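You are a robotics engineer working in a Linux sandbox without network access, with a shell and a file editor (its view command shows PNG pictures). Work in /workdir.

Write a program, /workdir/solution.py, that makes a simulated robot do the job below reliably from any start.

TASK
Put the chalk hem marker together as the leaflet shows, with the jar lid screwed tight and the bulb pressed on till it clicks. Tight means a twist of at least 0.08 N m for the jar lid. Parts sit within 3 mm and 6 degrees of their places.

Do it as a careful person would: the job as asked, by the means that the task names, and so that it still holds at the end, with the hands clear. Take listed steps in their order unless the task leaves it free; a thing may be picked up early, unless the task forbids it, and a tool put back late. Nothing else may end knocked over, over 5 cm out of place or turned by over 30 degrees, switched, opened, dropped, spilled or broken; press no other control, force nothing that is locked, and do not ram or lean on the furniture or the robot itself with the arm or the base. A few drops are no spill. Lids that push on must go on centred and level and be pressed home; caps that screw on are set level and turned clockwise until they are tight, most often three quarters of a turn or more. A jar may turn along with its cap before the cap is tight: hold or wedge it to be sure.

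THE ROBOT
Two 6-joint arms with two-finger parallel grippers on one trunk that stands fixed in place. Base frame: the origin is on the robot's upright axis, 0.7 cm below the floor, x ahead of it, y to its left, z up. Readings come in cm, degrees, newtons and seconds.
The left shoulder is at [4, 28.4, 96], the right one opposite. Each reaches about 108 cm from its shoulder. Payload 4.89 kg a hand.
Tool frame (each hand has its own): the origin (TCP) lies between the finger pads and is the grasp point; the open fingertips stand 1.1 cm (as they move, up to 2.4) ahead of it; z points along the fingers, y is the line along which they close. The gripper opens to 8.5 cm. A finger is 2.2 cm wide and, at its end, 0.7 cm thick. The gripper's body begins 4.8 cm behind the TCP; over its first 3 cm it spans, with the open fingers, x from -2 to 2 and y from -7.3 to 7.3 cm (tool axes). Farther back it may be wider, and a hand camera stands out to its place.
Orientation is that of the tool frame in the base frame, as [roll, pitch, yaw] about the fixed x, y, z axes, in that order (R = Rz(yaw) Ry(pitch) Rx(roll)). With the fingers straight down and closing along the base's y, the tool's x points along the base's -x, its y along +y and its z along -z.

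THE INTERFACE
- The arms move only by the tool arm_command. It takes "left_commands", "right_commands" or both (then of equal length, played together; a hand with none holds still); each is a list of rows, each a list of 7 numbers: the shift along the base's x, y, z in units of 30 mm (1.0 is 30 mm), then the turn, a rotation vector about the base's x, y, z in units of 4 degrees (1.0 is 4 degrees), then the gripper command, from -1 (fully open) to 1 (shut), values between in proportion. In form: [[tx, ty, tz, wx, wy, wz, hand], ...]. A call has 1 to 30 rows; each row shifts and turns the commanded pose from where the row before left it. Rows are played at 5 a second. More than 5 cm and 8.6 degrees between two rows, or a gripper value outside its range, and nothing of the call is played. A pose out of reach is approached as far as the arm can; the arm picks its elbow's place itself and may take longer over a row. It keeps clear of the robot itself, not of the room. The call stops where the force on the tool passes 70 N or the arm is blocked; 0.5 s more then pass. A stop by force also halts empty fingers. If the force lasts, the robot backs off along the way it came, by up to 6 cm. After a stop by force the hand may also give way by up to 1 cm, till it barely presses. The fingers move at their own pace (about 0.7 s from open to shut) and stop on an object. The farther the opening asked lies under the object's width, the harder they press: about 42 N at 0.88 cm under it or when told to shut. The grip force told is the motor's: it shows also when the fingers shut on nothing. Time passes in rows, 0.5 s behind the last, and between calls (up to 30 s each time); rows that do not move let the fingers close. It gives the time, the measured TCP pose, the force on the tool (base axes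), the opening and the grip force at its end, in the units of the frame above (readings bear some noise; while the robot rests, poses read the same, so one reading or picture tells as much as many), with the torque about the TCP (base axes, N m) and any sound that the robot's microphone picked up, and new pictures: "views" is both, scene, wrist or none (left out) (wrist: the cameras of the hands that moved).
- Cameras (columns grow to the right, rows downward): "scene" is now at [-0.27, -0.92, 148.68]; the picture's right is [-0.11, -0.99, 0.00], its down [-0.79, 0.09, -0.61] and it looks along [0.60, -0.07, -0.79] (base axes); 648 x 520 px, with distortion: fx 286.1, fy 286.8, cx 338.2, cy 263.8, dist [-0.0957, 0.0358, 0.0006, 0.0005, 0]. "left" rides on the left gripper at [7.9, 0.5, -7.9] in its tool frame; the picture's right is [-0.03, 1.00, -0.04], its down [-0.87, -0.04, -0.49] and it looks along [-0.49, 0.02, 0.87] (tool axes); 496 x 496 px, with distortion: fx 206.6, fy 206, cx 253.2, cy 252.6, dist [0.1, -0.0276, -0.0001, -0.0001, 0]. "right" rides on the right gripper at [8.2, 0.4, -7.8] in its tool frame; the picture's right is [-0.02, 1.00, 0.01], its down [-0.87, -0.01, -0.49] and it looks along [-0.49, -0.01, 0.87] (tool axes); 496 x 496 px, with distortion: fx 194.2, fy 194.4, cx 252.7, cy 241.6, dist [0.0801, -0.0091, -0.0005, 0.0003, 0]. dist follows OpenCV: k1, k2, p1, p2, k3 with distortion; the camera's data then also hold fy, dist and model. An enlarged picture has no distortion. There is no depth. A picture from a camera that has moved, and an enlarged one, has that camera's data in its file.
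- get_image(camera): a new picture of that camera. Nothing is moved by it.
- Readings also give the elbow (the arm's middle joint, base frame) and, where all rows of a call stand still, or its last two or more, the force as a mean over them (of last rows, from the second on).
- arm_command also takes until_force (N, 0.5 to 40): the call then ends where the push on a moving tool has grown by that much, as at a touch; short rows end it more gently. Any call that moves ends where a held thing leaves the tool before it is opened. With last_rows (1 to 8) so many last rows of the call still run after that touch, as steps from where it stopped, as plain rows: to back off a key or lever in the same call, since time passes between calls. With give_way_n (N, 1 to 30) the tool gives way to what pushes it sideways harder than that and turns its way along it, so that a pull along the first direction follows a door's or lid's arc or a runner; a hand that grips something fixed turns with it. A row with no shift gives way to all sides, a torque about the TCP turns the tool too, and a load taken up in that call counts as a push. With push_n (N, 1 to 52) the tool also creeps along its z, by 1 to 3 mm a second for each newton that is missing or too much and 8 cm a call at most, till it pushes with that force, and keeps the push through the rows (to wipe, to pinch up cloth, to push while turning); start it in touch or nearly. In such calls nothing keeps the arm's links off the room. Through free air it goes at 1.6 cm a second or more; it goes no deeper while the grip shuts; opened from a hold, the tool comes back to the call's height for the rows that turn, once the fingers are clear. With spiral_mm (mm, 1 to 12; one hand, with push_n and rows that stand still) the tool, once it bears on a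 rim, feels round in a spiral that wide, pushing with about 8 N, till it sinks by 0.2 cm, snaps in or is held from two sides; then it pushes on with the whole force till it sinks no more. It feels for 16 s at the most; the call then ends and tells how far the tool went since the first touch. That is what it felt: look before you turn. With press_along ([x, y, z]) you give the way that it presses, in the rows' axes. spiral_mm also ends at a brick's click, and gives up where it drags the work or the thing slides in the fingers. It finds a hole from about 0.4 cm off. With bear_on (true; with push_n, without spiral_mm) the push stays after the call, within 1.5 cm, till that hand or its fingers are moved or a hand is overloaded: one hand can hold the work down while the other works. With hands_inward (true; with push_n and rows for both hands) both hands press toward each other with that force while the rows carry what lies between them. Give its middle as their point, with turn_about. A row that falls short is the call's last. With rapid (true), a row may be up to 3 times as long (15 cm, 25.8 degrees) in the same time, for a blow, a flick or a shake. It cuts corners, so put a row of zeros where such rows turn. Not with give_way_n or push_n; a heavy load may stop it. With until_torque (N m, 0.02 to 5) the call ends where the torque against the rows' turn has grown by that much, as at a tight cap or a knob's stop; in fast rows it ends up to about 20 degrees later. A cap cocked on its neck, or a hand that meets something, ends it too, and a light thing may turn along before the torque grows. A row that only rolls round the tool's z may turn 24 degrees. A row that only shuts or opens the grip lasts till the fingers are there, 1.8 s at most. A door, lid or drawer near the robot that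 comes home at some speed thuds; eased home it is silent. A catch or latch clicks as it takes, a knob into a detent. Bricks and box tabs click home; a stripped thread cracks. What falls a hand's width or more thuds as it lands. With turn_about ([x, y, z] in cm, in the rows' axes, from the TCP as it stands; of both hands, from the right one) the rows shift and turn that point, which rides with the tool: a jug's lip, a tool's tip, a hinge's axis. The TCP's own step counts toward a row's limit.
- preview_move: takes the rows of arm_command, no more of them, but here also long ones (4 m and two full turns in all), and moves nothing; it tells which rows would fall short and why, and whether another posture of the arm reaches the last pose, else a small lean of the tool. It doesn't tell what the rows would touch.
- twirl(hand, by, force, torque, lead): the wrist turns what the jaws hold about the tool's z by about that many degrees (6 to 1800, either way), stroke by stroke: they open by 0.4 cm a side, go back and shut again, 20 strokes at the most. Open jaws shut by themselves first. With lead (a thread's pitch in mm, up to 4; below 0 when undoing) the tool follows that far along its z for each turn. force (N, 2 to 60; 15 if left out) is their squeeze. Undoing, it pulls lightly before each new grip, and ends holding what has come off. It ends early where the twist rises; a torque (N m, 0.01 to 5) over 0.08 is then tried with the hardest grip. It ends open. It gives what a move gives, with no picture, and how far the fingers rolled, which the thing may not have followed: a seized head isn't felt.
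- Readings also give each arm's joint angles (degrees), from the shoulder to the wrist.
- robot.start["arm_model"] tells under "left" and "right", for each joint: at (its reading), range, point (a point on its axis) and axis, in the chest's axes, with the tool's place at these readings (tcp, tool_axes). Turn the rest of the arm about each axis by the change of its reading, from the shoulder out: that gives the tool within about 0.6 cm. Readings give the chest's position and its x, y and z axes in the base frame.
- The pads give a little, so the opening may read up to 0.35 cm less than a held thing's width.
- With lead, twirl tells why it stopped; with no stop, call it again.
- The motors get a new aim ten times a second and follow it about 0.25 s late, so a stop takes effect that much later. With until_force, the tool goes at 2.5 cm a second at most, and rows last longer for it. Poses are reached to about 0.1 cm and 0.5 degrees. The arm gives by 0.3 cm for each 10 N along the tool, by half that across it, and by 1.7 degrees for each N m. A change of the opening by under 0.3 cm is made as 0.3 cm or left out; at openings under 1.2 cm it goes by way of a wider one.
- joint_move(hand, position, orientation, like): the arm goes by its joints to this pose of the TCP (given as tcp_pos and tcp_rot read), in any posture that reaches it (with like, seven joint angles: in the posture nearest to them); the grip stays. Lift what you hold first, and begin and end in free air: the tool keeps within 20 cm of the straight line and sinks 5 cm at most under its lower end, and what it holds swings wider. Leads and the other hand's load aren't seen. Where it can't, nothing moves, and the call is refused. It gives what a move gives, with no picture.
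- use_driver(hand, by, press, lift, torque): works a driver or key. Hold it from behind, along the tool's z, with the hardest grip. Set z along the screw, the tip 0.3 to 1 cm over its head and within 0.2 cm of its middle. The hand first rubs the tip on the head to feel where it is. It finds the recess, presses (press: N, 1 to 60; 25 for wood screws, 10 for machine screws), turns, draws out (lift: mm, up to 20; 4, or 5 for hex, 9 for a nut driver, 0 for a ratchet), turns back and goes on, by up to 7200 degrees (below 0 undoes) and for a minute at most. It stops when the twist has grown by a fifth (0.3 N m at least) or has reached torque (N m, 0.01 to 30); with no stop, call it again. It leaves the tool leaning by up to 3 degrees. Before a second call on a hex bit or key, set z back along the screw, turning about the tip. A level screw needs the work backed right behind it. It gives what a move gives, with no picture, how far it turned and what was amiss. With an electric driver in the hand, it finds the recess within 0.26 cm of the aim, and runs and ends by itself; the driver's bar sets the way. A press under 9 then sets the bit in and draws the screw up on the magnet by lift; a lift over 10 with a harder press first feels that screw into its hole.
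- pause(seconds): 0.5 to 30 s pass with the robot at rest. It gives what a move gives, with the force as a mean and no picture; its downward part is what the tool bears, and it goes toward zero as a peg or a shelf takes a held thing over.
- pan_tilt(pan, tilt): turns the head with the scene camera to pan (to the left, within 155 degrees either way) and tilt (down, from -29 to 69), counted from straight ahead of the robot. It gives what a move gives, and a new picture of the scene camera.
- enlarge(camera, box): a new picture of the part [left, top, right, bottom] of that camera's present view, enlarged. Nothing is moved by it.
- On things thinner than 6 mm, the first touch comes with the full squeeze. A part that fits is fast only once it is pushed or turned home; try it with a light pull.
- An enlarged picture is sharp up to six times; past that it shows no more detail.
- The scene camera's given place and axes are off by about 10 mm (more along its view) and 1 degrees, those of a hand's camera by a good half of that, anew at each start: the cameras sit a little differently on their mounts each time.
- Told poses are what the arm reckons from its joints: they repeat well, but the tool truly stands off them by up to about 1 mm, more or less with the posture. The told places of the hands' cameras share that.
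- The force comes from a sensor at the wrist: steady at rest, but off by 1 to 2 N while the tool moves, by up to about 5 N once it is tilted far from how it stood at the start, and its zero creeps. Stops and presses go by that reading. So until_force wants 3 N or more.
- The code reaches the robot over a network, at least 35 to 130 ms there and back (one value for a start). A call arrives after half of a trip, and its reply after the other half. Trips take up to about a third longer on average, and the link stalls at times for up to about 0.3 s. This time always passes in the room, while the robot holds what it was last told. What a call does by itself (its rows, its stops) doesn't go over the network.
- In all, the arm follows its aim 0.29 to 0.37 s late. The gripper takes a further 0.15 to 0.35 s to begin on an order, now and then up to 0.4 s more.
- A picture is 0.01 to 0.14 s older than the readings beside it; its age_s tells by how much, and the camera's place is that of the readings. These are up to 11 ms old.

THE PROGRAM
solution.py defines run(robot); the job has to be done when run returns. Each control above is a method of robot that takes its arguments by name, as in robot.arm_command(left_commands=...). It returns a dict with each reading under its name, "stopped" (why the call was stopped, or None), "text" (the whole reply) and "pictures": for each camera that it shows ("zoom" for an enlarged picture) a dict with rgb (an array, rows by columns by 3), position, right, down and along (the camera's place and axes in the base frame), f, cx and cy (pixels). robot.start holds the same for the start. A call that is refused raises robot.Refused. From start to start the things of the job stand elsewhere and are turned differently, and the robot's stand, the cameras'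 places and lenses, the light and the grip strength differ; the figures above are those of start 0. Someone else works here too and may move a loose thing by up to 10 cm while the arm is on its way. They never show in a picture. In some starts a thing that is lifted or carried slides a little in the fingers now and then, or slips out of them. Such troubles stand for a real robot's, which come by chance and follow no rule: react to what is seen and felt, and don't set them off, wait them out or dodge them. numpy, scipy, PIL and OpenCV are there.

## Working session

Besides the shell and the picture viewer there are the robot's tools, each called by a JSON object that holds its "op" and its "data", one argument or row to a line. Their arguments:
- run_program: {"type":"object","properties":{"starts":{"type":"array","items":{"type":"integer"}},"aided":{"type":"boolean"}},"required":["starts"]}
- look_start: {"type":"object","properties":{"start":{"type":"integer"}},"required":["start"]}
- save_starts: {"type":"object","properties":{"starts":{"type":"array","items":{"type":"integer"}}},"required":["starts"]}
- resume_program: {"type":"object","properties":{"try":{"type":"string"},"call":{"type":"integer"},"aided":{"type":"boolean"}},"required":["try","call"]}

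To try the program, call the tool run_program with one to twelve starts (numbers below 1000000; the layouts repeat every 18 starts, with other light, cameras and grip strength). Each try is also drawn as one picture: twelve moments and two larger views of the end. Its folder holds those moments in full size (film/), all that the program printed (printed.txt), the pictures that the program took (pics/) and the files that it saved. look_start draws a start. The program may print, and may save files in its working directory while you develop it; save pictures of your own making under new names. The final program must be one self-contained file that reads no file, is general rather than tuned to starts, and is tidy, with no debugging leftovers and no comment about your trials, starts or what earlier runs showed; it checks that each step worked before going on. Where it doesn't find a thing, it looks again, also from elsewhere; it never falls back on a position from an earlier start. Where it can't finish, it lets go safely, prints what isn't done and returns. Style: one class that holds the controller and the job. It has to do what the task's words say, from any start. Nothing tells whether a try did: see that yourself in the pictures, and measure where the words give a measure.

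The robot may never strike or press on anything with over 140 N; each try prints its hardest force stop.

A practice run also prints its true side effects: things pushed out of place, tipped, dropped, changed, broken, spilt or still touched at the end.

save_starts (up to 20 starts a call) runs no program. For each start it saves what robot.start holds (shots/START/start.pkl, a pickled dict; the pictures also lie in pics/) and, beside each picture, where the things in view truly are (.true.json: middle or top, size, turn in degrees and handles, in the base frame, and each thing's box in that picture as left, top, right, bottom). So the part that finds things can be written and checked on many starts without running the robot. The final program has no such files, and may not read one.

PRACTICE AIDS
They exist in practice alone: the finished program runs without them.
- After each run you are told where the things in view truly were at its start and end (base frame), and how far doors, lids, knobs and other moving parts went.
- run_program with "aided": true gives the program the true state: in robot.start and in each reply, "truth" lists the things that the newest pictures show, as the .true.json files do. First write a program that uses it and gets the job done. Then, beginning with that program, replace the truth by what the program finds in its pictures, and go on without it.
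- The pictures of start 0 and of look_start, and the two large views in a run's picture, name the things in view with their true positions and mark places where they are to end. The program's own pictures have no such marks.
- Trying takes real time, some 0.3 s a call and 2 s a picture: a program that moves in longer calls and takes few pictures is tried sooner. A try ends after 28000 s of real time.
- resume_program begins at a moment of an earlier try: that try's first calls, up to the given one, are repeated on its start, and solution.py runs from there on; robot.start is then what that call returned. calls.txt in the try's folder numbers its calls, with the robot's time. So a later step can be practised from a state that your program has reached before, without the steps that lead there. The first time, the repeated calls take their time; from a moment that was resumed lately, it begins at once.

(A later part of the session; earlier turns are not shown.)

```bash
            known = altered(self.things[shape.name], loose=ANYWHERE)
            seen = track(view, known, Z, 3, 1, self.screens())
            moved = norm(turn_vector(seen.T[:3, :3] @ known.T[:3, :3].T)) > 4 and shape is FOOT
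            if seen.merit < shape.least or moved:
                below = np.r_[middle(known)[:2], self.table]
                if shape is FOOT:
                    self.locate(shape, [below])
                elif shape is step.part:
                    self.locate(shape, [below, self.homes(step)[0][:3, 3]])
                else:
                    self.note(self.spot('scene', shape, below, 16) or known)
        shift = self.things[FOOT.name].T @ inv(foot.T)
        for earlier in STEPS[:self.done]:
            self.things[earlier.part.name].T = shift @ self.things[earlier.part.name].T

    # ------------------------------------------------------------ taking and leaving

    def offset(self, step):
        """How far the part is from sitting right: sideways, above its place, and in degrees; and that place."""
        part = self.things[step.part.name]
        T = self.tool(part.hand) @ part.T if part.hand else part.T
        home = max(self.homes(step), key=lambda home: home[:3, 0] @ T[:3, 0])
        if step.part.spins > 4:
            home[:3, :3] = swing(T[:3, 2], home[:3, 2]) @ T[:3, :3]
        off = inv(home) @ T
        return Record(aside=norm(off[:2, 3]), above=off[2, 3], degrees=norm(turn_vector(off[:3, :3])), home=home)

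    def engaged(self, step):
        off = self.offset(step)
        return off.aside < .5 and off.degrees < 9 and -.6 < off.above < step.entry - .15

    def approach(self, step):
        """Brings a hand before the part, measuring it from two sides on the way. Returns the plan."""
        name, views, plan = step.part.name, [], self.choose(step)
        for _ in range(6):
            hand, before = plan.hand, plan.pick.T @ pose(-APPROACH * Z)
            known = altered(self.things[name], loose=ANYWHERE)
            self.jaws(hand, plan.pick.opening)
            self.bring(hand, before if views else self.aside(hand, before, 4))
            view = self.look(hand, middle(known), step.part.radius + (2 if views else 3.5))
            thing = track(view, known, Z, 30 / step.part.radius, 1 if views else 2.5, self.screens())
            if not views and not self.engaged(step):
                level = carry(known.T, known.model.corners * self.size)[:, 2].min()
                level = self.table if level < self.table + 2 else level
                rival = identify(view, step.part, self.size, level, middle(known), self.screens())
                thing = rival if rival.merit > thing.merit + .05 else thing
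            if thing.merit < step.part.least - .15:
                raise RuntimeError(f'the {name} is not where it was')
            agreed = altered(thing)
            views = [earlier for earlier in views[-1:] if earlier.lens is view.lens] + [view]
            fit(views, [agreed], self.screens())
            if agreed.match < thing.match - .15:
                agreed, views = thing, []
            self.note(agreed)
            plan = self.choose(step)
            change = inv(before) @ plan.pick.T @ pose(-APPROACH * Z)
            if len(views) == 2 and plan.hand == hand and norm(change[:3, 3]) < 2.5 \
                    and norm(turn_vector(change[:3, :3])) < 20:
                return plan
        raise RuntimeError(f'the pictures of the {name} do not agree')

    def take(self, step):
        """Grips the part where it lies. Returns the plan."""
        plan = self.approach(step)
        hand, thing = plan.hand, self.things[step.part.name]
        self.opening[hand] = plan.pick.opening
        self.glide(hand, plan.pick.T @ pose(-(APPROACH - 1) * Z))
        if self.feel(hand, plan.pick.T, .4):
            self.glide(hand, pose(.3 * Z) @ self.tool(hand))
            if norm((self.tool(hand) - plan.pick.T)[:3, 3]) > .7:
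                raise RuntimeError(f'the fingers met something on their way to the {step.part.name}')
        self.jaws(hand, 0)
        self.wait(hand, 2)
        if abs(self.width(hand) - plan.grasp.width) > (1.5 if step.part is BULB else .4):
            self.jaws(hand, max(plan.pick.opening, self.width(hand) + 1))
            raise RuntimeError(f'the fingers did not close on the {step.part.name} as they should')
        self.note(altered(thing, T=inv(self.tool(hand)) @ thing.T, hand=hand, loose=IN_FINGERS))
        return plan

    def let_go(self, hand, opening):
        """Opens the fingers and draws them back along their length."""
        if load := self.load(hand):
            self.note(altered(load, T=self.tool(hand) @ load.T, hand=None))
        self.jaws(hand, opening)
        self.glide(hand, within_reach(hand, self.tool(hand) @ pose(-(APPROACH + 2) * Z)))

    def lift(self, hand, height):
        self.glide(hand, within_reach(hand, pose(height * Z) @ self.tool(hand)), .7)

    def put_down(self, hand, site):
        """Sets the load on the table, by touch, at a pose that was planned for it."""
        self.travel(hand, within_reach(hand, pose(3 * Z) @ site.T))
        self.glide(hand, pose(1.5 * Z) @ site.T)
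        self.feel(hand, pose(-.6 * Z) @ site.T, .15, 4)
        self.let_go(hand, site.opening)

    # ------------------------------------------------------------ fitting parts

    def tool_at(self, step, home, height):
        """The tool's pose that holds the part this high above its place."""
        return home @ pose(height * Z) @ inv(self.things[step.part.name].T)

    def line_up(self, step, plan):
        """Holds the part just over its seat, by pictures that show them both."""
        hand, views = plan.hand, []
        for _ in range(5):
            over = self.tool_at(step, self.homes(step)[plan.place.index], step.entry + 1.2)
            if views and norm((over - self.tool(hand))[:3, 3]) < 1.5:
                self.glide(hand, over)
            else:
                self.travel(hand, over if views else self.aside(hand, over, 2))
            part, seat = self.things[step.part.name], altered(self.things[step.seat.name], loose=IN_STACK)
            ends = np.array([carry(self.tool(hand), middle(part)), carry(seat.T, step.place + step.entry / 2 * Z)])
            views = views[:1] + [self.look(hand, ends.mean(0), norm(ends[1] - ends[0]) / 2 + 5)]
            part = track(views[-1], part, Y, 9, 1, self.screens())
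            if part.match > .4:
                self.note(part)
            seat = track(views[-1], seat, Z, 4, 1.5, self.screens())
            fit(views, [seat], self.screens(), .2)
            if seat.match < .4:
                raise RuntimeError(f'the {step.seat.name} is not where it was')
            self.note(seat)
            off = self.offset(step)
            if len(views) == 2 and part.match > .4 and off.aside < .25 and off.degrees < 3:
                return
        raise RuntimeError(f'the {step.part.name} could not be lined up with the {step.seat.name}')

    def press(self, hand, axis, force, **options):
        self.wait(hand, 6, push_n=force, press_along=(-axis).tolist(), **options)

    def sink(self, step, hand):
        """Lowers the part into its seat by touch. Returns whether it went all the way."""
        home = self.offset(step).home
        if not self.engaged(step):
            self.glide(hand, self.tool_at(step, home, step.entry + .4), .4)
            self.feel(hand, self.tool_at(step, home, step.entry - .5), .12, 5)
        for _ in range(4):
            before = self.offset(step).above
            if before > step.stop + 1:
                self.feel(hand, self.tool_at(step, home, step.stop + .4), .25, 5)
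            self.feel(hand, self.tool_at(step, home, step.stop - .5), .12, 5)
            self.press(hand, home[:3, 2], 10)
            above = self.offset(step).above
            if above < step.stop + .22:
                return True
            if above > before - .3 and above < step.entry - .7:
                self.regrip(step, hand)
            elif above > before - .3:
                return False
        return False

    def regrip(self, step, hand):
        """Lets a part that binds in its seat right itself between the fingers."""
        part = self.things[step.part.name]
        self.note(altered(part, T=self.tool(hand) @ part.T, hand=None))
        self.jaws(hand, self.width(hand) + .6)
        self.jaws(hand, 0)
        self.note(part)

    def click_on(self, step, hand):
        """Presses the bulb on, harder each time, till it clicks."""
        for force in (18, 26, 34, 43, 52):
            if not self.clicked:
                self.press(hand, self.offset(step).home[:3, 2], force)
        return self.clicked

    def inspect(self, step, hand):
        """Measures, from two sides, how the part sits that the hand has just let go."""
        part = altered(self.things[step.part.name], loose=[.3, .3, .3, 2, 2, 4, 0])
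        seat, views = altered(self.things[step.seat.name], loose=IN_STACK), []
        for k in range(2):
            if k:
                self.travel(hand, self.aside(hand, self.tool(hand), 1))
            views.append(self.look(hand, part.T[:3, 3] + Z, min(step.part.radius, step.seat.radius) + 5))
        fit(views, [part, seat], self.screens())
        if min(part.match, seat.match) < .35:
            raise RuntimeError(f'the {step.part.name} is not seen on the {step.seat.name}')
        self.note(part)
        self.note(seat)
        return self.offset(step)

    def put_in(self, step):
        """Takes the part from wherever it is and puts it in its seat."""
        for _ in range(4):
            plan = self.take(step)
            if plan.direct:
                break
            self.lift(plan.hand, 3)
            self.put_down(plan.hand, plan.place)
        else:
            raise RuntimeError(f'the {step.part.name} cannot be carried to its place')
        hand, self.clicked = plan.hand, False
        try:
            for attempt in range(3):
                if attempt or not self.engaged(step):
                    self.lift(hand, step.entry + 1.5 - self.offset(step).above if attempt else 4)
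                    self.line_up(step, plan)
                if self.sink(step, hand) and (step.part is not BULB or self.click_on(step, hand)):
                    break
            else:
                raise RuntimeError(f'the {step.part.name} does not go in')
        except RuntimeError:
            if self.load(hand) and not self.engaged(step):
                self.lift(hand, 2)
                self.put_down(hand, plan.pick)
            raise
        self.let_go(hand, plan.place.opening)
        off = self.inspect(step, hand)
        if off.aside > .3 or off.above > step.stop + .3 or off.degrees > 6:
            raise RuntimeError(f'the {step.part.name} does not sit right')

    def twist(self, hand):
        return float(np.array(self.readings[f'{hand}_torque']) @ self.tool(hand)[:3, 2])

    def screw_tight(self, step):
        """Runs the lid down its thread, then tightens it by feel while pressing the marker to the table."""
        plan = self.take(altered(step, lean=8))
        hand, lid = plan.hand, self.things[LID.name]
        self.note(altered(lid, T=self.tool(hand) @ lid.T, hand=None))
        home = self.offset(step).home
        for by in (300, 900):
            self.call('twirl', hand=hand, by=by, force=20, torque=.06, lead=3)
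            self.jaws(hand, plan.pick.opening)
            height = (self.tool(hand) - home @ plan.grasp.T)[:3, 3] @ home[:3, 2]
            self.feel(hand, self.tool(hand) @ pose((height - .05) * Z), .15)
        self.note(altered(lid, T=home, hand=None))
        self.jaws(hand, 0)
        self.wait(hand, 3)
        zero = self.twist(hand)
        for _ in range(40):
            ahead = self.tool(hand) @ pose(R=turn(Z, 3))
            self.play(hand, [ahead] * 3, push_n=6)
            if self.twist(hand) - zero > TIGHT:
                break
        twist = self.twist(hand) - zero
        self.let_go(hand, plan.pick.opening)
        off = self.inspect(step, hand)
        if twist < TIGHT or off.above > .3 or off.degrees > 6:
            raise RuntimeError('the lid is not screwed down')
        print(f'The lid is tight at {twist:.2f} N m.')

    # ------------------------------------------------------------ the whole job

    def stand_back(self):
        """Frees and parks both hands."""
        for hand in SIDE:
            if self.tool(hand)[2, 3] < self.table + 35:
                self.let_go(hand, max(self.width(hand) + 1.2 * (self.opening[hand] == 0), 3))
        self.park()

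    def advance(self):
        if self.bench is None:
            self.survey()
        else:
            self.review(STEPS[self.done])
        step = STEPS[self.done]
        if step.part is not LID or not self.engaged(step):
            self.put_in(step)
        if step.part is LID:
            self.screw_tight(step)
        print(f'The {step.part.name} is on the {step.seat.name}.')
        self.done += 1

    def run(self):
        mishaps = 0
        while self.done < len(STEPS) and mishaps < 10:
            try:
                self.advance()
            except RuntimeError as mishap:
                print(f'Trouble: {mishap}.')
                mishaps += 1
                self.withdraw()
        self.park()
        if self.done < len(STEPS):
            print('Not done:', ', '.join(step.part.name for step in STEPS[self.done:]))

    def withdraw(self):
        try:
            self.stand_back()
        except RuntimeError as mishap:
            print(f'Trouble: {mishap}.')


def run(robot):
    HemMarkerJob(robot).run()
EOF
python - <<'EOF'
s=open('/workdir/src/b_vision.py').read()
s=s.replace('''def part_balls''','''@lru_cache
def robot_balls(hand):
    """What a working arm has to keep clear of: the head, its mast and the other arm, parked."""
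    other = 'right' if hand == 'left' else 'left'
    return np.vstack([moved_balls(arm_posture(other, PARKED)[0], np.array([(0, 0, -z, 9) for z in (2, 10, 20)])),
                      arm_balls(other, PARKED), [(-6, 0, z, 9) for z in range(100, 160, 10)]])


def part_balls''')
s=s.replace('''        yield Record(T=pose(tcp, np.c_[np.cross(y, z), y, z]), width=width, cost=way.cost)
''','''        T = pose(tcp, np.c_[np.cross(y, z), y, z])
        if gap(moved_balls(T, hand_balls(width + .7)), [body(shape, np.eye(4), size)]) > .1:
            yield Record(T=T, width=width, cost=way.cost)
''')
open('/workdir/src/b_vision.py','w').write(s)
s=open('/workdir/src/a_geometry.py').read()
for a,b in (("entry=3.82,","entry=3.82, stop=0,"),("entry=6.23,","entry=6.23, stop=0,"),("entry=1.53,","entry=1.53, stop=0,"),("entry=.94,","entry=.94, stop=.49,"),("entry=1.06,","entry=1.06, stop=.3,")): s=s.replace(a,b)
open('/workdir/src/a_geometry.py','w').write(s)
s=open('/workdir/src/c_job.py').read()
s=s.replace('''        seen = lowered(overview, afar, middle(foot)[2])
        if norm(middle(foot) - middle(seen)) < 6:
            overview.lens.error[:3] += (middle(foot) - middle(seen)) @ overview.told[:3, :3]
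''','''        self.park()
''')
s=s.replace('''        self.note(altered(thing, T=inv(self.tool(hand)) @ thing.T, hand=hand, loose=IN_FINGERS))
''','''        held = inv(self.tool(hand)) @ plan.pick.T @ inv(plan.grasp.T)
        self.note(altered(thing, T=held, hand=hand, loose=IN_FINGERS))
''')
open('/workdir/src/c_job.py','w').write(s)
EOF
cat > src/d_debug.py <<'EOF'
from c_job import *
#>>>
import pickle, time, traceback
np.set_printoptions(precision=2, suppress=True, linewidth=200)
NAMES = {'foot': 'hem marker foot', 'post': 'ruled post', 'slider': 'nozzle slider', 'jar': 'chalk jar', 'lid': 'jar lid', 'bulb': 'puffer bulb', 'post rest': 'post rest'}
LOG = []; VIEWS = []; JOB = []; FITS = []
def log(*a): LOG.append(f"{JOB[0].readings['t']:6.1f} #{JOB[0].n} " + ' '.join(f'{x:.2f}' if isinstance(x, float) else str(x) for x in a))
def brief(t): return dict(name=t.model.name, T=t.T.copy(), size=t.size, hand=t.hand, loose=t.loose, match=t.match, merit=getattr(t, 'merit', 0))
def err(t, view=None):
    tr = (VIEWS[view.k]['truth'] if view else JOB[0].truth).get(NAMES.get(t.model.name))
    if not tr: return ''
    T = ((view.tools[t.hand] if view else JOB[0].tool(t.hand)) @ t.T) if t.hand else t.T
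    return f"err {carry(T, t.model.middle * t.size) - tr['centre']} tilt {angle(T[:3, 2], Z):.1f}/{tr['tilt']} yaw {np.degrees(np.arctan2(T[1, 0], T[0, 0])):.1f}/{tr['yaw']}"
def wrap(name):
    f = globals()[name]
    def g(view, *a):
        g.depth[0] += 1; r = f(view, *a); g.depth[0] -= 1
        if not g.depth[0]:
            log(f'  {name} v{view.k}', r.model.name, 'merit', float(r.merit), 'match', float(r.match), middle(r), 'up', r.T[2, :3], err(r, view)); VIEWS[view.k]['fits'].append(brief(r))
        return r
    g.depth = DEPTH; globals()[name] = g
DEPTH = [0]
for n in ('track', 'identify', 'find_leaflet'): wrap(n)
class Debug(HemMarkerJob):
    n = 0
    def call(self, control, **a):
        self.n += 1; r = super().call(control, **a)
        for t in r.get('truth') or []: self.truth[t['name']] = t
        if control == 'enlarge':
            p = dict(r['pictures']['zoom']); p['rgb'] = cv2.imencode('.png', p['rgb'])[1]
            p.update(cam=a['camera'], tcps={h: self.tool(h) for h in SIDE}, widths={h: self.width(h) for h in SIDE}, truth=dict(self.truth), things={k: brief(t) for k, t in self.things.items()}, fits=[], lens=dict(vars(altered(self.lenses[a['camera']], error=self.lenses[a['camera']].error.copy()))), table=self.table, size=self.size); VIEWS.append(p)
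        heard = [l for l in r['text'].splitlines() if l.startswith('heard')]
        o = {k: v for k, v in a.items() if 'commands' not in k and k != 'press_along'}
        if control in ('arm_command', 'twirl') and (o or r['stopped'] or heard):
            h = a.get('hand') or ('left' if 'left_commands' in a else 'right'); s = ''
            if self.load(h) and self.done < 5: off = self.offset(STEPS[self.done]); s = f'above {off.above:.2f} aside {off.aside:.2f}'
            log('   ', control, o, (r['stopped'] or '')[-45:], heard or '', self.tool(h)[:3, 3], 'F', r[h + '_wrist_force'], 'M', r[h + '_torque'], 'w', self.width(h), s, r.get('fingers rolled', ''), r.get('strokes', ''))
        return r
    def look(self, *a):
        v = super().look(*a); v.k = len(VIEWS) - 1; return v
    def note(self, t):
        log('  note', t.model.name, t.hand or '', middle(t), 'match', float(t.match), 'size', f'{t.size:.3f}', err(t)); return super().note(t)
    def calibrate(self, h):
        c = self.lenses[h].checks; super().calibrate(h)
        if not c: log('calibrated', h, self.lenses[h].checks, self.lenses[h].error)
    def choose(self, step):
        t0 = time.process_time(); p = super().choose(step)
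        log('  plan', p.hand, 'direct' if p.direct else 'RELAY', 'cost', float(p.cost), float(p.pick.cost), float(p.place.cost), 'tcp', p.grasp.T[:3, 3], 'x', p.grasp.T[:3, 0], 'lean', round(angle(p.pick.T[:3, 2], -Z)), round(angle(p.place.T[:3, 2], -Z)), 'open', float(p.pick.opening), f'{time.process_time() - t0:.1f}s'); return p
    def inspect(self, step, hand):
        o = super().inspect(step, hand); log('INSPECT', step.part.name, 'aside', float(o.aside), 'above', float(o.above), 'deg', float(o.degrees)); return o
    def withdraw(self):
        log('TROUBLE', traceback.format_exc().splitlines()[-1]); super().withdraw()
def traced(name):
    f = getattr(Debug, name)
    def g(self, *a, **k):
        log(name, *[getattr(getattr(x, 'part', x), 'name', '') for x in a], f'cpu {time.process_time():.0f}'); return f(self, *a, **k)
    setattr(Debug, name, g)
for n in ('survey', 'review', 'locate', 'take', 'line_up', 'sink', 'regrip', 'put_down', 'let_go', 'screw_tight'):
    if hasattr(Debug, n): traced(n)
def run(robot):
    job = Debug(robot); job.truth = {}; JOB.append(job)
    try: job.run()
    except Exception: print(traceback.format_exc()[-900:]); log(traceback.format_exc())
    print('t', job.readings['t'], 'views', len(VIEWS), 'calls', job.n, f'cpu {time.process_time():.0f}')
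    open('log.txt', 'w').write('\n'.join(LOG) + '\n'); pickle.dump(VIEWS, open('views.pkl', 'wb'))
EOF
cat > build.sh <<'EOF'
#!/bin/bash
# usage: build.sh [final]
cd /workdir
{ cat src/a_geometry.py; for f in b_vision c_job; do sed '1,/^#>>>/d' src/$f.py; done; [ "$1" = final ] || { sed '1,/^#>>>/d' src/d_debug.py; [ -n "$1" ] && cat "$1"; } ; } > solution.py
python -m py_compile solution.py && wc -l solution.py
EOF
chmod +x build.sh && ./build.sh && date
```

```text
1450 solution.py
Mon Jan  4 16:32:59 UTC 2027
```

{"op": "run_program", "data": {
  "starts": [19,108],
  "aided": true
}}

```text
start 19: the program ran to its end; ended at 1068 s after 668 calls; force stops 0; side effects: none; picture: runs/010_start19/film.png
truly, at the start (base frame, cm): hem marker foot middle [54.8, 19.6, 76.4], turned -157.0 degrees; ruled post middle [40.5, 32.8, 76.0], turned -56.0 degrees; nozzle slider middle [69.2, 10.5, 75.2], turned 171.0 degrees; chalk jar middle [62.1, 2.9, 76.3], turned -100.0 degrees; jar lid middle [77.7, 0.4, 75.0], turned -146.0 degrees; puffer bulb middle [39.3, 13.2, 75.7], turned 19.0 degrees; post rest middle [43.0, 31.9, 74.6], turned -46.0 degrees; black crepe swatch middle [76.1, -13.9, 75.5], turned -69.0 degrees; leaflet middle [78.1, 38.1, 87.5], turned -43.0 degrees; grey wool swatch middle [80.8, -21.1, 75.5], turned -69.0 degrees; card rest middle [86.3, -14.6, 74.6], turned -69.0 degrees; green satin swatch middle [89.2, -9.0, 75.5], turned -69.0 degrees; red satin swatch middle [93.9, -16.1, 75.5], turned -69.0 degrees
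truly, at the end (base frame, cm): hem marker foot middle [53.0, 30.8, 77.4], turned 116.0 degrees; ruled post middle [55.0, 26.9, 85.3], turned 116.0 degrees; nozzle slider middle [57.2, 22.4, 89.3], turned -64.0 degrees; chalk jar middle [58.3, 20.3, 90.8], turned 116.0 degrees; jar lid middle [59.4, 18.1, 91.7], turned -149.0 degrees; puffer bulb middle [39.3, 13.2, 75.7], turned 19.0 degrees
The post is on the foot.
The slider is on the post.
The jar is on the slider.
Trouble: the lid is not seen on the jar.
Trouble: the jar is not where it was.
Trouble: the lid is not seen on the jar.
Trouble: the lid is nowhere to be seen.
Trouble: the lid is nowhere to be seen.
Trouble: the lid is nowhere to be seen.
Trouble: the lid is nowhere to be seen.
Trouble: the lid is nowhere to be seen.
Trouble: the lid is nowhere to be seen.
Trouble: the lid is nowhere to be seen.
Not done: lid, bulb
t 1067.9 views 263 calls 668 cpu 166

start 108: the program ran to its end; ended at 210 s after 101 calls; force stops 0; side effects: none; picture: runs/010_start108/film.png
truly, at the start (base frame, cm): hem marker foot middle [77.6, -5.7, 77.1], turned -7.0 degrees; ruled post middle [42.5, 12.1, 76.5], turned -19.0 degrees; nozzle slider middle [67.6, -18.3, 76.0], turned -67.0 degrees; chalk jar middle [59.4, -9.3, 77.0], turned -166.0 degrees; jar lid middle [51.3, -0.8, 75.9], turned -57.0 degrees; puffer bulb middle [83.4, -26.1, 76.5], turned -70.0 degrees; leaflet middle [94.5, 15.1, 88.6], turned -49.0 degrees; post rest middle [44.9, 12.2, 75.6], turned -47.0 degrees; black crepe swatch middle [85.8, -40.2, 76.4], turned -24.0 degrees
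truly, at the end (base frame, cm): hem marker foot middle [77.6, -5.7, 77.1], turned -7.0 degrees; ruled post middle [74.6, -5.4, 85.1], turned 173.0 degrees; nozzle slider middle [67.6, -18.3, 76.0], turned -67.0 degrees; chalk jar middle [59.4, -9.3, 77.0], turned -166.0 degrees; jar lid middle [51.3, -0.8, 75.9], turned -57.0 degrees; puffer bulb middle [83.4, -26.1, 76.5], turned -70.0 degrees
Trouble: the foot is not where it was.
The post is on the foot.
Trouble: no hand can take the slider where it lies.
Trouble: no hand can take the slider where it lies.
Trouble: no hand can take the slider where it lies.
Trouble: no hand can take the slider where it lies.
Trouble: no hand can take the slider where it lies.
Trouble: no hand can take the slider where it lies.
Trouble: no hand can take the slider where it lies.
Trouble: no hand can take the slider where it lies.
Trouble: no hand can take the slider where it lies.
Not done: slider, jar, lid, bulb
t 189.0 views 44 calls 101 cpu 57
```

```bash
cd /workdir && wc -l src/* && grep -v "  note" runs/010_start19/log.txt | cut -c1-210 | head -150
```

```text
  239 src/a_geometry.py
  480 src/b_vision.py
  672 src/c_job.py
   65 src/d_debug.py
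 1456 total
   0.0 #0 survey cpu 0
   8.5 #2 locate foot cpu 0
   8.5 #4   identify v1 foot merit 2.00 match 0.93 [54.41 19.62 78.1 ] up [-0. -0.  1.] err [-0.39  0.02  1.7 ] tilt 0.3/0 yaw -156.8/-157.0
   8.5 #6   find_leaflet v3 leaflet merit 0.73 match 0.00 [81.5  40.61 86.4 ] up [0.   0.91 0.42] 
  24.9 #12 calibrated right 2 [-0.41 -0.38 -0.21  0.34 -0.31 -0.07]
  24.9 #13   track v6 foot merit 1.75 match 0.64 [54.59 19.64 77.15] up [-0. -0.  1.] err [-0.21  0.04  0.75] tilt 0.3/0 yaw -158.4/-157.0
  28.9 #15   track v7 foot merit 1.90 match 0.82 [54.82 19.62 76.59] up [-0. -0.  1.] err [0.02 0.02 0.19] tilt 0.3/0 yaw -158.2/-157.0
  34.6 #17   track v8 foot merit 2.13 match 0.94 [54.78 19.63 76.55] up [-0. -0.  1.] err [-0.02  0.03  0.15] tilt 0.2/0 yaw -156.9/-157.0
  41.3 #20   find_leaflet v10 leaflet merit 0.72 match 0.00 [81.04 39.83 85.83] up [0.   0.91 0.42] 
  41.3 #20 locate post cpu 8
  41.3 #22   identify v12 post merit 2.05 match 0.92 [41.12 33.34 75.49] up [0.01 1.   0.01] err [ 0.62  0.54 -0.51] tilt 89.2/90 yaw 124.5/-56.0
  41.3 #22 locate slider cpu 12
  41.3 #24   identify v14 slider merit 2.19 match 0.90 [69.81 10.55 75.12] up [-0.   -0.01  1.  ] err [ 0.61  0.05 -0.08] tilt 0.5/0 yaw 170.9/171.0
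  41.3 #24 locate jar cpu 17
  41.3 #26   identify v16 jar merit 2.06 match 0.90 [62.85  2.89 76.  ] up [ 0.01 -0.01  1.  ] err [ 0.75 -0.01 -0.3 ] tilt 0.9/0 yaw 80.4/-100.0
  41.3 #26 locate lid cpu 19
  41.3 #28   identify v18 lid merit 1.74 match 0.87 [79.05  0.44 74.53] up [0.02 0.01 1.  ] err [ 1.35  0.04 -0.47] tilt 1.4/0 yaw 6.3/-146.0
  41.3 #28 locate bulb cpu 20
  41.3 #30   identify v20 bulb merit 2.22 match 0.96 [39.65 13.31 75.44] up [0.97 0.01 0.24] err [ 0.35  0.11 -0.26] tilt 75.9/76 yaw 15.7/19.0
  41.3 #32   identify v22 post rest merit 1.51 match 0.66 [44.18 32.89 73.19] up [0.01 0.   1.  ] err [ 1.18  0.99 -1.41] tilt 0.8/0 yaw -136.2/-46.0
  41.3 #32 take post cpu 24
  41.3 #32   plan left direct cost 4.65 2.34 2.31 tcp [ 0.    1.27 10.54] x [ 0.    0.71 -0.71] lean 44 45 open 3.38 0.1s
  72.1 #39 calibrated left 2 [ 0.31  0.14  0.49  0.29  0.14 -0.27]
  72.1 #40   track v25 post merit 1.67 match 0.95 [40.48 32.91 76.04] up [0. 1. 0.] err [-0.02  0.11  0.04] tilt 89.7/90 yaw 124.3/-56.0
  72.1 #40   identify v25 post merit 1.66 match 0.95 [40.47 32.92 76.01] up [-0.  1.  0.] err [-0.03  0.12  0.01] tilt 89.9/90 yaw 124.3/-56.0
  72.1 #40   plan left direct cost 4.14 1.95 2.19 tcp [ 0.    1.27 10.54] x [ 0.    0.71 -0.71] lean 45 45 open 3.38 0.1s
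  76.7 #43   track v26 post merit 2.21 match 0.88 [40.41 32.85 75.99] up [0.01 1.   0.01] err [-0.09  0.05 -0.01] tilt 89.3/90 yaw 124.4/-56.0
  76.7 #43   plan left direct cost 4.05 1.89 2.16 tcp [ 0.    1.27 10.54] x [ 0.    0.71 -0.71] lean 45 45 open 3.38 0.1s
  81.4 #45     arm_command {'until_force': 6}   [41.09 33.29 77.43] F [1.9, -0.6, -1.2] M [0.0, 0.35, -0.16] w 3.35   
  86.5 #48 line_up post  cpu 27
  96.9 #51   track v27 post merit 1.35 match 0.85 [-0.52  0.02  1.58] up [-0.   -0.72 -0.69] err [ 0.11 -0.06  0.08] tilt 0.4/0 yaw 22.9/-157.0
  96.9 #51   track v27 foot merit 1.74 match 0.94 [54.72 19.71 76.24] up [ 0. -0.  1.] err [-0.08  0.11 -0.16] tilt 0.1/0 yaw -157.0/-157.0
  99.4 #53   track v28 post merit 1.29 match 0.88 [-0.55 -0.03  1.61] up [-0.01 -0.73 -0.69] err [ 0.08 -0.14  0.04] tilt 0.6/0 yaw 23.0/-157.0
  99.4 #53   track v28 foot merit 2.05 match 0.96 [54.7  19.65 76.34] up [ 0. -0.  1.] err [-0.1   0.05 -0.06] tilt 0.2/0 yaw -156.9/-157.0
  99.4 #53 sink post  cpu 28
 104.1 #55     arm_command {'until_force': 5}  the row's line, as far along as the tool got  [57.12 22.29 89.09] F [1.9, -2.6, -0.5] M [-0.18, 0.09, -0.1] w 1.76 above 3.56 aside 0.13  
 105.3 #56     arm_command {'until_force': 5}  the row's line, as far along as the tool got  [57.12 22.29 89.06] F [2.0, -2.2, -1.4] M [-0.15, 0.1, -0.13] w 1.76 above 3.53 aside 0.11  
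 109.4 #57     arm_command {'until_force': 5}  the row's line, as far along as the tool got  [57.13 22.32 87.22] F [1.6, -1.9, -1.5] M [-0.04, 0.09, -0.08] w 1.76 above 1.69 aside 0.11  
 111.3 #58     arm_command {'push_n': 10}   [57.13 22.3  86.6 ] F [1.3, -5.1, 6.7] M [-0.15, 0.18, 0.07] w 1.76 above 1.07 aside 0.14  
 112.5 #59     arm_command {'until_force': 5}  the row's line, as far along as the tool got  [57.13 22.22 86.36] F [1.9, -2.9, -2.0] M [-0.08, 0.09, -0.08] w 1.76 above 0.82 aside 0.15  
 114.0 #60     arm_command {'until_force': 5}  the row's line, as far along as the tool got  [57.15 22.23 86.22] F [1.6, -2.5, -2.0] M [-0.1, 0.05, -0.08] w 1.76 above 0.68 aside 0.14  
 115.9 #61     arm_command {'push_n': 10}   [57.16 22.29 85.79] F [0.7, -5.4, 6.9] M [-0.16, 0.23, -0.03] w 1.76 above 0.26 aside 0.15  
 117.4 #62     arm_command {'until_force': 5}  the row's line, as far along as the tool got  [57.15 22.25 85.52] F [2.4, -4.6, -1.1] M [-0.23, 0.04, -0.09] w 1.76 above -0.01 aside 0.19  
 119.3 #63     arm_command {'push_n': 10}   [57.15 22.26 85.52] F [3.0, -4.8, 9.9] M [-0.18, 0.08, -0.15] w 1.76 above -0.01 aside 0.18  
 119.3 #63 let_go   cpu 28
 125.6 #68 INSPECT post aside 0.15 above -0.04 deg 0.71
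 125.6 #68 review slider cpu 28
 133.4 #71   track v31 foot merit 2.05 match 0.91 [54.61 19.64 76.96] up [ 0.01 -0.01  1.  ] err [-0.19  0.04  0.56] tilt 0.5/0 yaw -157.0/-157.0
 133.4 #71   track v31 slider merit 2.06 match 0.76 [70.24 10.59 74.66] up [-0.03 -0.02  1.  ] err [ 1.04  0.09 -0.54] tilt 1.9/0 yaw 170.8/171.0
 133.4 #71   track v31 jar merit 2.00 match 0.90 [62.94  2.88 75.89] up [ 0.02 -0.    1.  ] err [ 0.84 -0.02 -0.41] tilt 1.3/0 yaw 80.7/-100.0
 133.4 #71   track v31 lid merit 1.62 match 0.78 [78.37  0.41 75.04] up [0.   0.02 1.  ] err [0.67 0.01 0.04] tilt 1.0/0 yaw 4.8/-146.0
 133.4 #71   track v31 bulb merit 2.17 match 0.90 [39.8  13.34 75.17] up [0.97 0.01 0.24] err [ 0.5   0.14 -0.53] tilt 75.9/76 yaw 15.6/19.0
 133.4 #71 take slider cpu 29
 133.4 #71   plan right direct cost 2.83 1.24 1.59 tcp [0.   0.   2.98] x [-1.  0.  0.] lean 0 0 open 3.80 0.1s
 144.6 #75   track v32 slider merit 2.15 match 0.90 [69.23 10.44 75.33] up [-0. -0.  1.] err [ 0.03 -0.06  0.13] tilt 0.3/0 yaw 170.7/171.0
 144.6 #75   identify v32 slider merit 2.14 match 0.90 [69.23 10.44 75.33] up [-0. -0.  1.] err [ 0.03 -0.06  0.13] tilt 0.3/0 yaw 170.7/171.0
 144.6 #75   plan right direct cost 2.58 0.36 2.22 tcp [0.   0.   2.98] x [-1.  0.  0.] lean 0 0 open 3.80 0.2s
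 151.5 #78   track v33 slider merit 2.10 match 0.92 [69.16 10.45 75.34] up [-0.  0.  1.] err [-0.04 -0.05  0.14] tilt 0.3/0 yaw 170.7/171.0
 151.5 #78   plan right direct cost 2.55 0.32 2.23 tcp [0.   0.   2.98] x [-1.  0.  0.] lean 1 0 open 3.80 0.2s
 156.3 #80     arm_command {'until_force': 6}   [73.6   9.68 77.  ] F [0.1, 0.6, 0.3] M [-0.11, 0.01, 0.02] w 3.83   
 161.3 #83 line_up slider  cpu 33
 172.3 #86   track v34 slider merit 1.57 match 0.87 [-4.58 -0.01  1.56] up [-0.01  0.   -1.  ] err [ 0.2  -0.02  0.2 ] tilt 0.8/1 yaw 23.4/24.0
 172.3 #86   track v34 post merit 1.70 match 0.85 [57.6  20.82 85.35] up [ 0.01 -0.    1.  ] err [-0.1  -0.08  0.55] tilt 0.4/0 yaw 21.8/-157.0
 174.1 #88   track v35 slider merit 1.58 match 0.87 [-4.58 -0.02  1.57] up [-0.01  0.   -1.  ] err [0.17 0.03 0.18] tilt 0.3/0 yaw 22.0/22.0
 174.1 #88   track v35 post merit 1.72 match 0.94 [57.83 20.89 84.68] up [0.01 0.   1.  ] err [ 0.13 -0.01 -0.12] tilt 0.6/0 yaw 24.3/-157.0
 175.8 #90   track v36 slider merit 1.59 match 0.87 [-4.55  0.01  1.56] up [-0.01  0.   -1.  ] err [0.15 0.04 0.2 ] tilt 0.2/0 yaw 22.0/22.0
 175.8 #90   track v36 post merit 1.68 match 0.94 [57.75 20.87 84.74] up [0. 0. 1.] err [ 0.05 -0.03 -0.06] tilt 0.2/0 yaw 23.7/-157.0
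 175.8 #90 sink slider  cpu 35
 180.2 #92     arm_command {'until_force': 5}   [57.74 20.79 96.87] F [0.1, 0.4, -0.4] M [-0.06, 0.02, 0.0] w 2.16 above 5.64 aside 0.03  
 185.1 #93     arm_command {'until_force': 5}   [57.74 20.77 91.7 ] F [0.0, 0.2, 0.1] M [-0.03, 0.0, 0.0] w 2.16 above 0.47 aside 0.03  
 187.1 #94     arm_command {'until_force': 5}  the row's line, as far along as the tool got  [57.8  20.78 91.37] F [0.1, 0.1, 0.8] M [0.04, -0.06, 0.01] w 2.16 above 0.14 aside 0.07  
 189.0 #95     arm_command {'push_n': 10}   [57.78 20.82 91.35] F [0.7, -0.3, 9.1] M [-0.05, -0.18, 0.0] w 2.16 above 0.12 aside 0.09  
 189.0 #95 let_go   cpu 35
 195.2 #100 INSPECT slider aside 0.05 above 0.12 deg 1.22
 195.2 #100 review jar cpu 35
 200.9 #102   track v39 foot merit 2.01 match 0.89 [54.64 19.65 76.92] up [ 0.01 -0.01  1.  ] err [-0.16  0.05  0.52] tilt 0.5/0 yaw -157.0/-157.0
 200.9 #102   track v39 jar merit 1.99 match 0.89 [62.62  2.87 76.26] up [ 0.02 -0.01  1.  ] err [ 0.52 -0.03 -0.04] tilt 1.4/0 yaw 80.6/-100.0
 200.9 #102   track v39 lid merit 1.64 match 0.79 [78.78  0.4  74.65] up [0.   0.01 1.  ] err [ 1.08  0.   -0.35] tilt 0.7/0 yaw 3.6/-146.0
 200.9 #102   track v39 bulb merit 2.17 match 0.91 [39.78 13.34 75.19] up [0.97 0.01 0.24] err [ 0.48  0.14 -0.51] tilt 75.9/76 yaw 15.8/19.0
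 200.9 #102 take jar cpu 36
 200.9 #102   plan left direct cost 2.59 1.07 1.52 tcp [0.   0.   4.43] x [-1.  0.  0.] lean 1 2 open 4.90 0.2s
 209.4 #105   track v40 jar merit 2.14 match 0.95 [62.1   2.93 76.27] up [0. 0. 1.] err [ 0.    0.03 -0.03] tilt 0.2/0 yaw 80.4/-100.0
 209.4 #105   identify v40 jar merit 2.15 match 0.96 [62.1   2.93 76.27] up [-0.  0.  1.] err [-0.    0.03 -0.03] tilt 0.2/0 yaw -9.6/-100.0
 209.4 #105   plan left direct cost 2.24 0.58 1.66 tcp [0.   0.   4.43] x [ 1. -0.  0.] lean 0 2 open 4.90 0.2s
 213.7 #108   track v41 jar merit 2.05 match 0.92 [62.1  2.9 76.3] up [-0. -0.  1.] err [ 0. -0.  0.] tilt 0.1/0 yaw 80.5/-100.0
 213.7 #108   plan left direct cost 2.16 0.53 1.63 tcp [0.   0.   4.43] x [ 1. -0.  0.] lean 0 2 open 4.90 0.2s
 218.5 #110     arm_command {'until_force': 6}   [62.05  2.87 78.3 ] F [-0.5, -0.6, 0.8] M [0.09, -0.08, 0.01] w 4.97   
 223.6 #113 line_up jar  cpu 38
 228.2 #115   track v42 jar merit 1.64 match 0.85 [-0.05 -0.03  2.06] up [-0.01 -0.01 -1.  ] err [-0.11  0.04 -0.01] tilt 1.5/2 yaw 22.6/-158.0
 228.2 #115   track v42 slider merit 1.52 match 0.43 [61.11 23.99 89.71] up [-0.02 -0.    1.  ] err [ 0.01 -0.11 -0.09] tilt 1.1/6 yaw 24.3/23.0
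 230.4 #117   track v43 jar merit 1.62 match 0.86 [-0.02  0.01  1.98] up [-0.01 -0.   -1.  ] err [-0.07  0.02  0.02] tilt 0.6/1 yaw 23.6/-157.0
 230.4 #117   track v43 slider merit 1.53 match 0.91 [61.86 22.67 89.58] up [-0.03  0.    1.  ] err [-0.04  0.07  0.18] tilt 1.6/2 yaw 22.7/23.0
 232.3 #119   track v44 jar merit 1.57 match 0.84 [-0.02 -0.02  2.01] up [-0.01 -0.   -1.  ] err [-0.04  0.04  0.08] tilt 1.7/2 yaw 23.0/-157.0
 232.3 #119   track v44 slider merit 1.43 match 0.89 [61.83 22.63 89.53] up [-0.03  0.    1.  ] err [-0.07  0.03  0.13] tilt 1.6/2 yaw 22.9/23.0
 232.3 #119 sink jar  cpu 40
 236.8 #121     arm_command {'until_force': 5}   [63.49 23.3  94.24] F [-0.1, -0.3, 0.4] M [0.04, -0.02, 0.0] w 3.27 above 1.03 aside 0.06  
 238.1 #122     arm_command {'until_force': 5}   [63.49 23.39 93.58] F [0.3, -0.7, -0.2] M [0.1, 0.04, 0.0] w 3.27 above 0.37 aside 0.07  
 240.4 #123     arm_command {'until_force': 5}   [63.56 23.28 92.81] F [0.2, 0.0, 2.6] M [0.06, 0.04, -0.02] w 3.27 above -0.40 aside 0.08  
 242.3 #124     arm_command {'push_n': 10}   [63.53 23.29 92.75] F [0.9, 0.4, 9.3] M [0.06, 0.12, -0.02] w 3.27 above -0.46 aside 0.05  
 242.3 #124 let_go   cpu 40
 249.0 #129 INSPECT jar aside 0.06 above -0.21 deg 0.54
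 249.0 #129 review lid cpu 40
 257.1 #132   track v47 foot merit 1.99 match 0.88 [54.64 19.64 76.94] up [ 0.01 -0.01  1.  ] err [-0.16  0.04  0.54] tilt 0.6/0 yaw -157.1/-157.0
 257.1 #132   track v47 lid merit 1.63 match 0.78 [78.79  0.4  74.65] up [0.   0.02 1.  ] err [ 1.09 -0.   -0.35] tilt 1.0/0 yaw 5.5/-146.0
 257.1 #132   track v47 bulb merit 2.17 match 0.91 [39.79 13.34 75.18] up [0.97 0.01 0.24] err [ 0.49  0.14 -0.52] tilt 75.9/76 yaw 15.5/19.0
 257.1 #132 take lid cpu 41
 257.1 #132   plan left direct cost 3.90 0.79 1.11 tcp [0.   0.   3.21] x [ 1. -0.  0.] lean 1 2 open 5.00 0.9s
 266.2 #135   track v48 lid merit 2.04 match 0.94 [77.72  0.44 74.95] up [-0. -0.  1.] err [ 0.02  0.04 -0.05] tilt 0.2/0 yaw -7.4/-146.0
 266.2 #135   identify v48 lid merit 2.05 match 0.95 [77.72  0.44 74.95] up [-0. -0.  1.] err [ 0.02  0.04 -0.05] tilt 0.4/0 yaw 7.9/-146.0
 266.2 #135   plan left direct cost 1.67 0.42 1.25 tcp [0.   0.   2.61] x [ 1. -0.  0.] lean 0 2 open 5.00 1.1s
 272.0 #138   track v49 lid merit 1.89 match 0.96 [77.7   0.36 74.98] up [-0.   -0.03  1.  ] err [ 0.   -0.04 -0.02] tilt 1.6/0 yaw -7.7/-146.0
 272.0 #138   plan left direct cost 1.45 0.32 1.13 tcp [0.   0.   2.61] x [ 1. -0.  0.] lean 0 2 open 5.00 1.4s
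 278.1 #140     arm_command {'until_force': 6}   [77.78  0.49 76.43] F [-0.1, -0.2, 0.4] M [0.02, -0.01, 0.0] w 4.97   
 283.3 #143 line_up lid  cpu 46
 286.4 #145   track v50 lid merit 1.06 match 0.85 [-0.25 -0.01  1.48] up [-0.01  0.   -1.  ] err [ 0.1  -0.16 -0.05] tilt 1.8/2 yaw 113.0/-111.0
 286.4 #145   track v50 jar merit 1.88 match 0.91 [63.46 23.32 90.91] up [-0.03  0.    1.  ] err [-0.04  0.12  0.11] tilt 1.5/2 yaw 22.8/-157.0
 288.4 #147   track v51 lid merit 1.07 match 0.86 [-0.25 -0.01  1.46] up [-0.01  0.01 -1.  ] err [ 0.05 -0.12 -0.03] tilt 1.2/1 yaw 112.5/-111.0
 288.4 #147   track v51 jar merit 1.31 match 0.67 [63.35 23.77 90.64] up [-0.01  0.01  1.  ] err [-0.15  0.57 -0.16] tilt 0.9/2 yaw 21.3/-157.0
 290.1 #149   track v52 lid merit 1.19 match 0.89 [-0.27 -0.02  1.49] up [-0.02  0.01 -1.  ] err [ 0.07 -0.14 -0.06] tilt 1.3/1 yaw 112.5/-111.0
 290.1 #149   track v52 jar merit 1.26 match 0.72 [63.4  23.77 90.55] up [-0.    0.01  1.  ] err [-0.1   0.57 -0.25] tilt 0.6/2 yaw 23.3/-157.0
 290.1 #149 sink lid  cpu 47
 293.9 #151     arm_command {'until_force': 5}  the row's line, as far along as the tool got  [63.37 23.98 95.87] F [0.6, 0.0, 2.6] M [0.02, 0.06, -0.01] w 3.27 above 1.14 aside 0.01  
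 295.5 #152     arm_command {'until_force': 5}  the row's line, as far along as the tool got  [63.41 23.99 95.84] F [0.3, -0.3, 2.7] M [0.04, 0.02, -0.01] w 3.27 above 1.11 aside 0.03  
 297.4 #153     arm_command {'push_n': 10}   [63.44 23.98 95.72] F [0.9, 0.5, 9.1] M [-0.06, 0.04, 0.0] w 3.27 above 0.99 aside 0.07  
 299.0 #154 line_up lid  cpu 47
 300.5 #156   track v53 lid merit 1.06 match 0.84 [-0.26  0.01  1.51] up [-0.02  0.01 -1.  ] err [ 0.11 -0.12 -0.12] tilt 0.7/0 yaw 112.9/-111.0
 300.5 #156   track v53 jar merit 1.74 match 0.83 [63.47 23.25 90.85] up [-0.03  0.01  1.  ] err [-0.03  0.05  0.05] tilt 1.5/2 yaw 22.8/-157.0
 302.5 #158   track v54 lid merit 1.04 match 0.88 [-0.29 -0.    1.52] up [-0.01  0.01 -1.  ] err [ 0.09 -0.15 -0.07] tilt 1.8/2 yaw 113.0/-111.0
 302.5 #158   track v54 jar merit 1.32 match 0.76 [63.42 23.28 90.88] up [-0.03  0.    1.  ] err [-0.08  0.08  0.08] tilt 1.9/2 yaw 23.1/-157.0
 302.5 #158 sink lid  cpu 48
 306.9 #160     arm_command {'until_force': 5}   [63.51 23.55 95.55] F [0.3, -0.1, 0.1] M [0.02, 0.04, 0.02] w 3.27 above 0.39 aside 0.04  
 308.4 #161     arm_command {'until_force': 5}   [63.5  23.57 95.42] F [0.5, 0.2, 4.1] M [-0.05, 0.05, 0.03] w 3.27 above 0.26 aside 0.04  
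 310.4 #162     arm_command {'push_n': 10}   [63.47 23.56 95.31] F [1.7, 0.8, 9.1] M [-0.1, 0.08, 0.04] w 3.27 above 0.15 aside 0.01  
 310.4 #162 let_go   cpu 48
 317.1 #167 INSPECT lid aside 0.15 above 0.52 deg 0.48
 317.1 #167 screw_tight lid cpu 49
 317.1 #167 take lid cpu 49
 317.1 #167   plan left direct cost 1.75 0.87 0.87 tcp [0.   0.   2.61] x [ 1. -0.  0.] lean 2 2 open 5.00 0.3s
 320.1 #170   track v57 lid merit 1.79 match 0.92 [63.45 23.53 94.03] up [-0.    0.03  1.  ] err [-0.05  0.03 -0.07] tilt 1.9/2 yaw 114.0/-111.0
 320.1 #170   plan left direct cost 1.82 0.88 0.94 tcp [0.   0.   2.61] x [ 1. -0.  0.] lean 2 2 open 5.00 0.3s
 323.7 #173   track v58 lid merit 1.52 match 0.91 [63.5  23.39 93.97] up [-0.01  0.03  1.  ] err [ 0.   -0.11 -0.13] tilt 2.0/2 yaw 125.5/-111.0
 323.7 #173   plan left direct cost 1.76 0.83 0.93 tcp [0.   0.   2.61] x [ 1. -0.  0.] lean 2 2 open 5.00 0.3s
 328.7 #175     arm_command {'until_force': 6}   [63.53 23.6  95.55] F [-0.1, -0.1, 0.9] M [0.02, -0.03, 0.02] w 5.05   
 361.0 #178     twirl {'hand': 'left', 'by': 300, 'force': 20, 'torque': 0.06, 'lead': 3}   [63.41 23.6  95.38] F [0.3, 0.0, 0.1] M [0.01, 0.05, -0.01] w 4.83  300.00 3
 365.1 #180     arm_command {'until_force': 6}   [63.42 23.6  95.05] F [0.2, -0.1, 0.3] M [0.0, 0.03, 0.01] w 5.13   
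 404.8 #181     twirl {'hand': 'left', 'by': 900, 'force': 20, 'torque': 0.06, 'lead': 3} ist at the wrist rose to the torque asked for  [63.38 23.56 94.94] F [0.4, -0.4, 0.5] M [0.08, 0.07, 0.0] w 4.83  341.00
 407.7 #183     arm_command {'until_force': 6}   [63.4  23.56 95.04] F [0.3, -0.5, 0.5] M [0.08, 0.07, 0.0] w 5.13   
 412.2 #186     arm_command {'push_n': 6}   [63.44 23.5  94.97] F [0.7, -1.8, 5.1] M [0.01, 0.12, 0.13] w 3.27   
 413.5 #187     arm_command {'push_n': 6}   [63.44 23.47 94.94] F [1.3, -0.7, 6.5] M [-0.07, 0.1, 0.13] w 3.27   
 414.8 #188     arm_command {'push_n': 6}   [63.43 23.5  94.94] F [0.9, -1.1, 6.9] M [-0.06, 0.14, 0.12] w 3.27   
```

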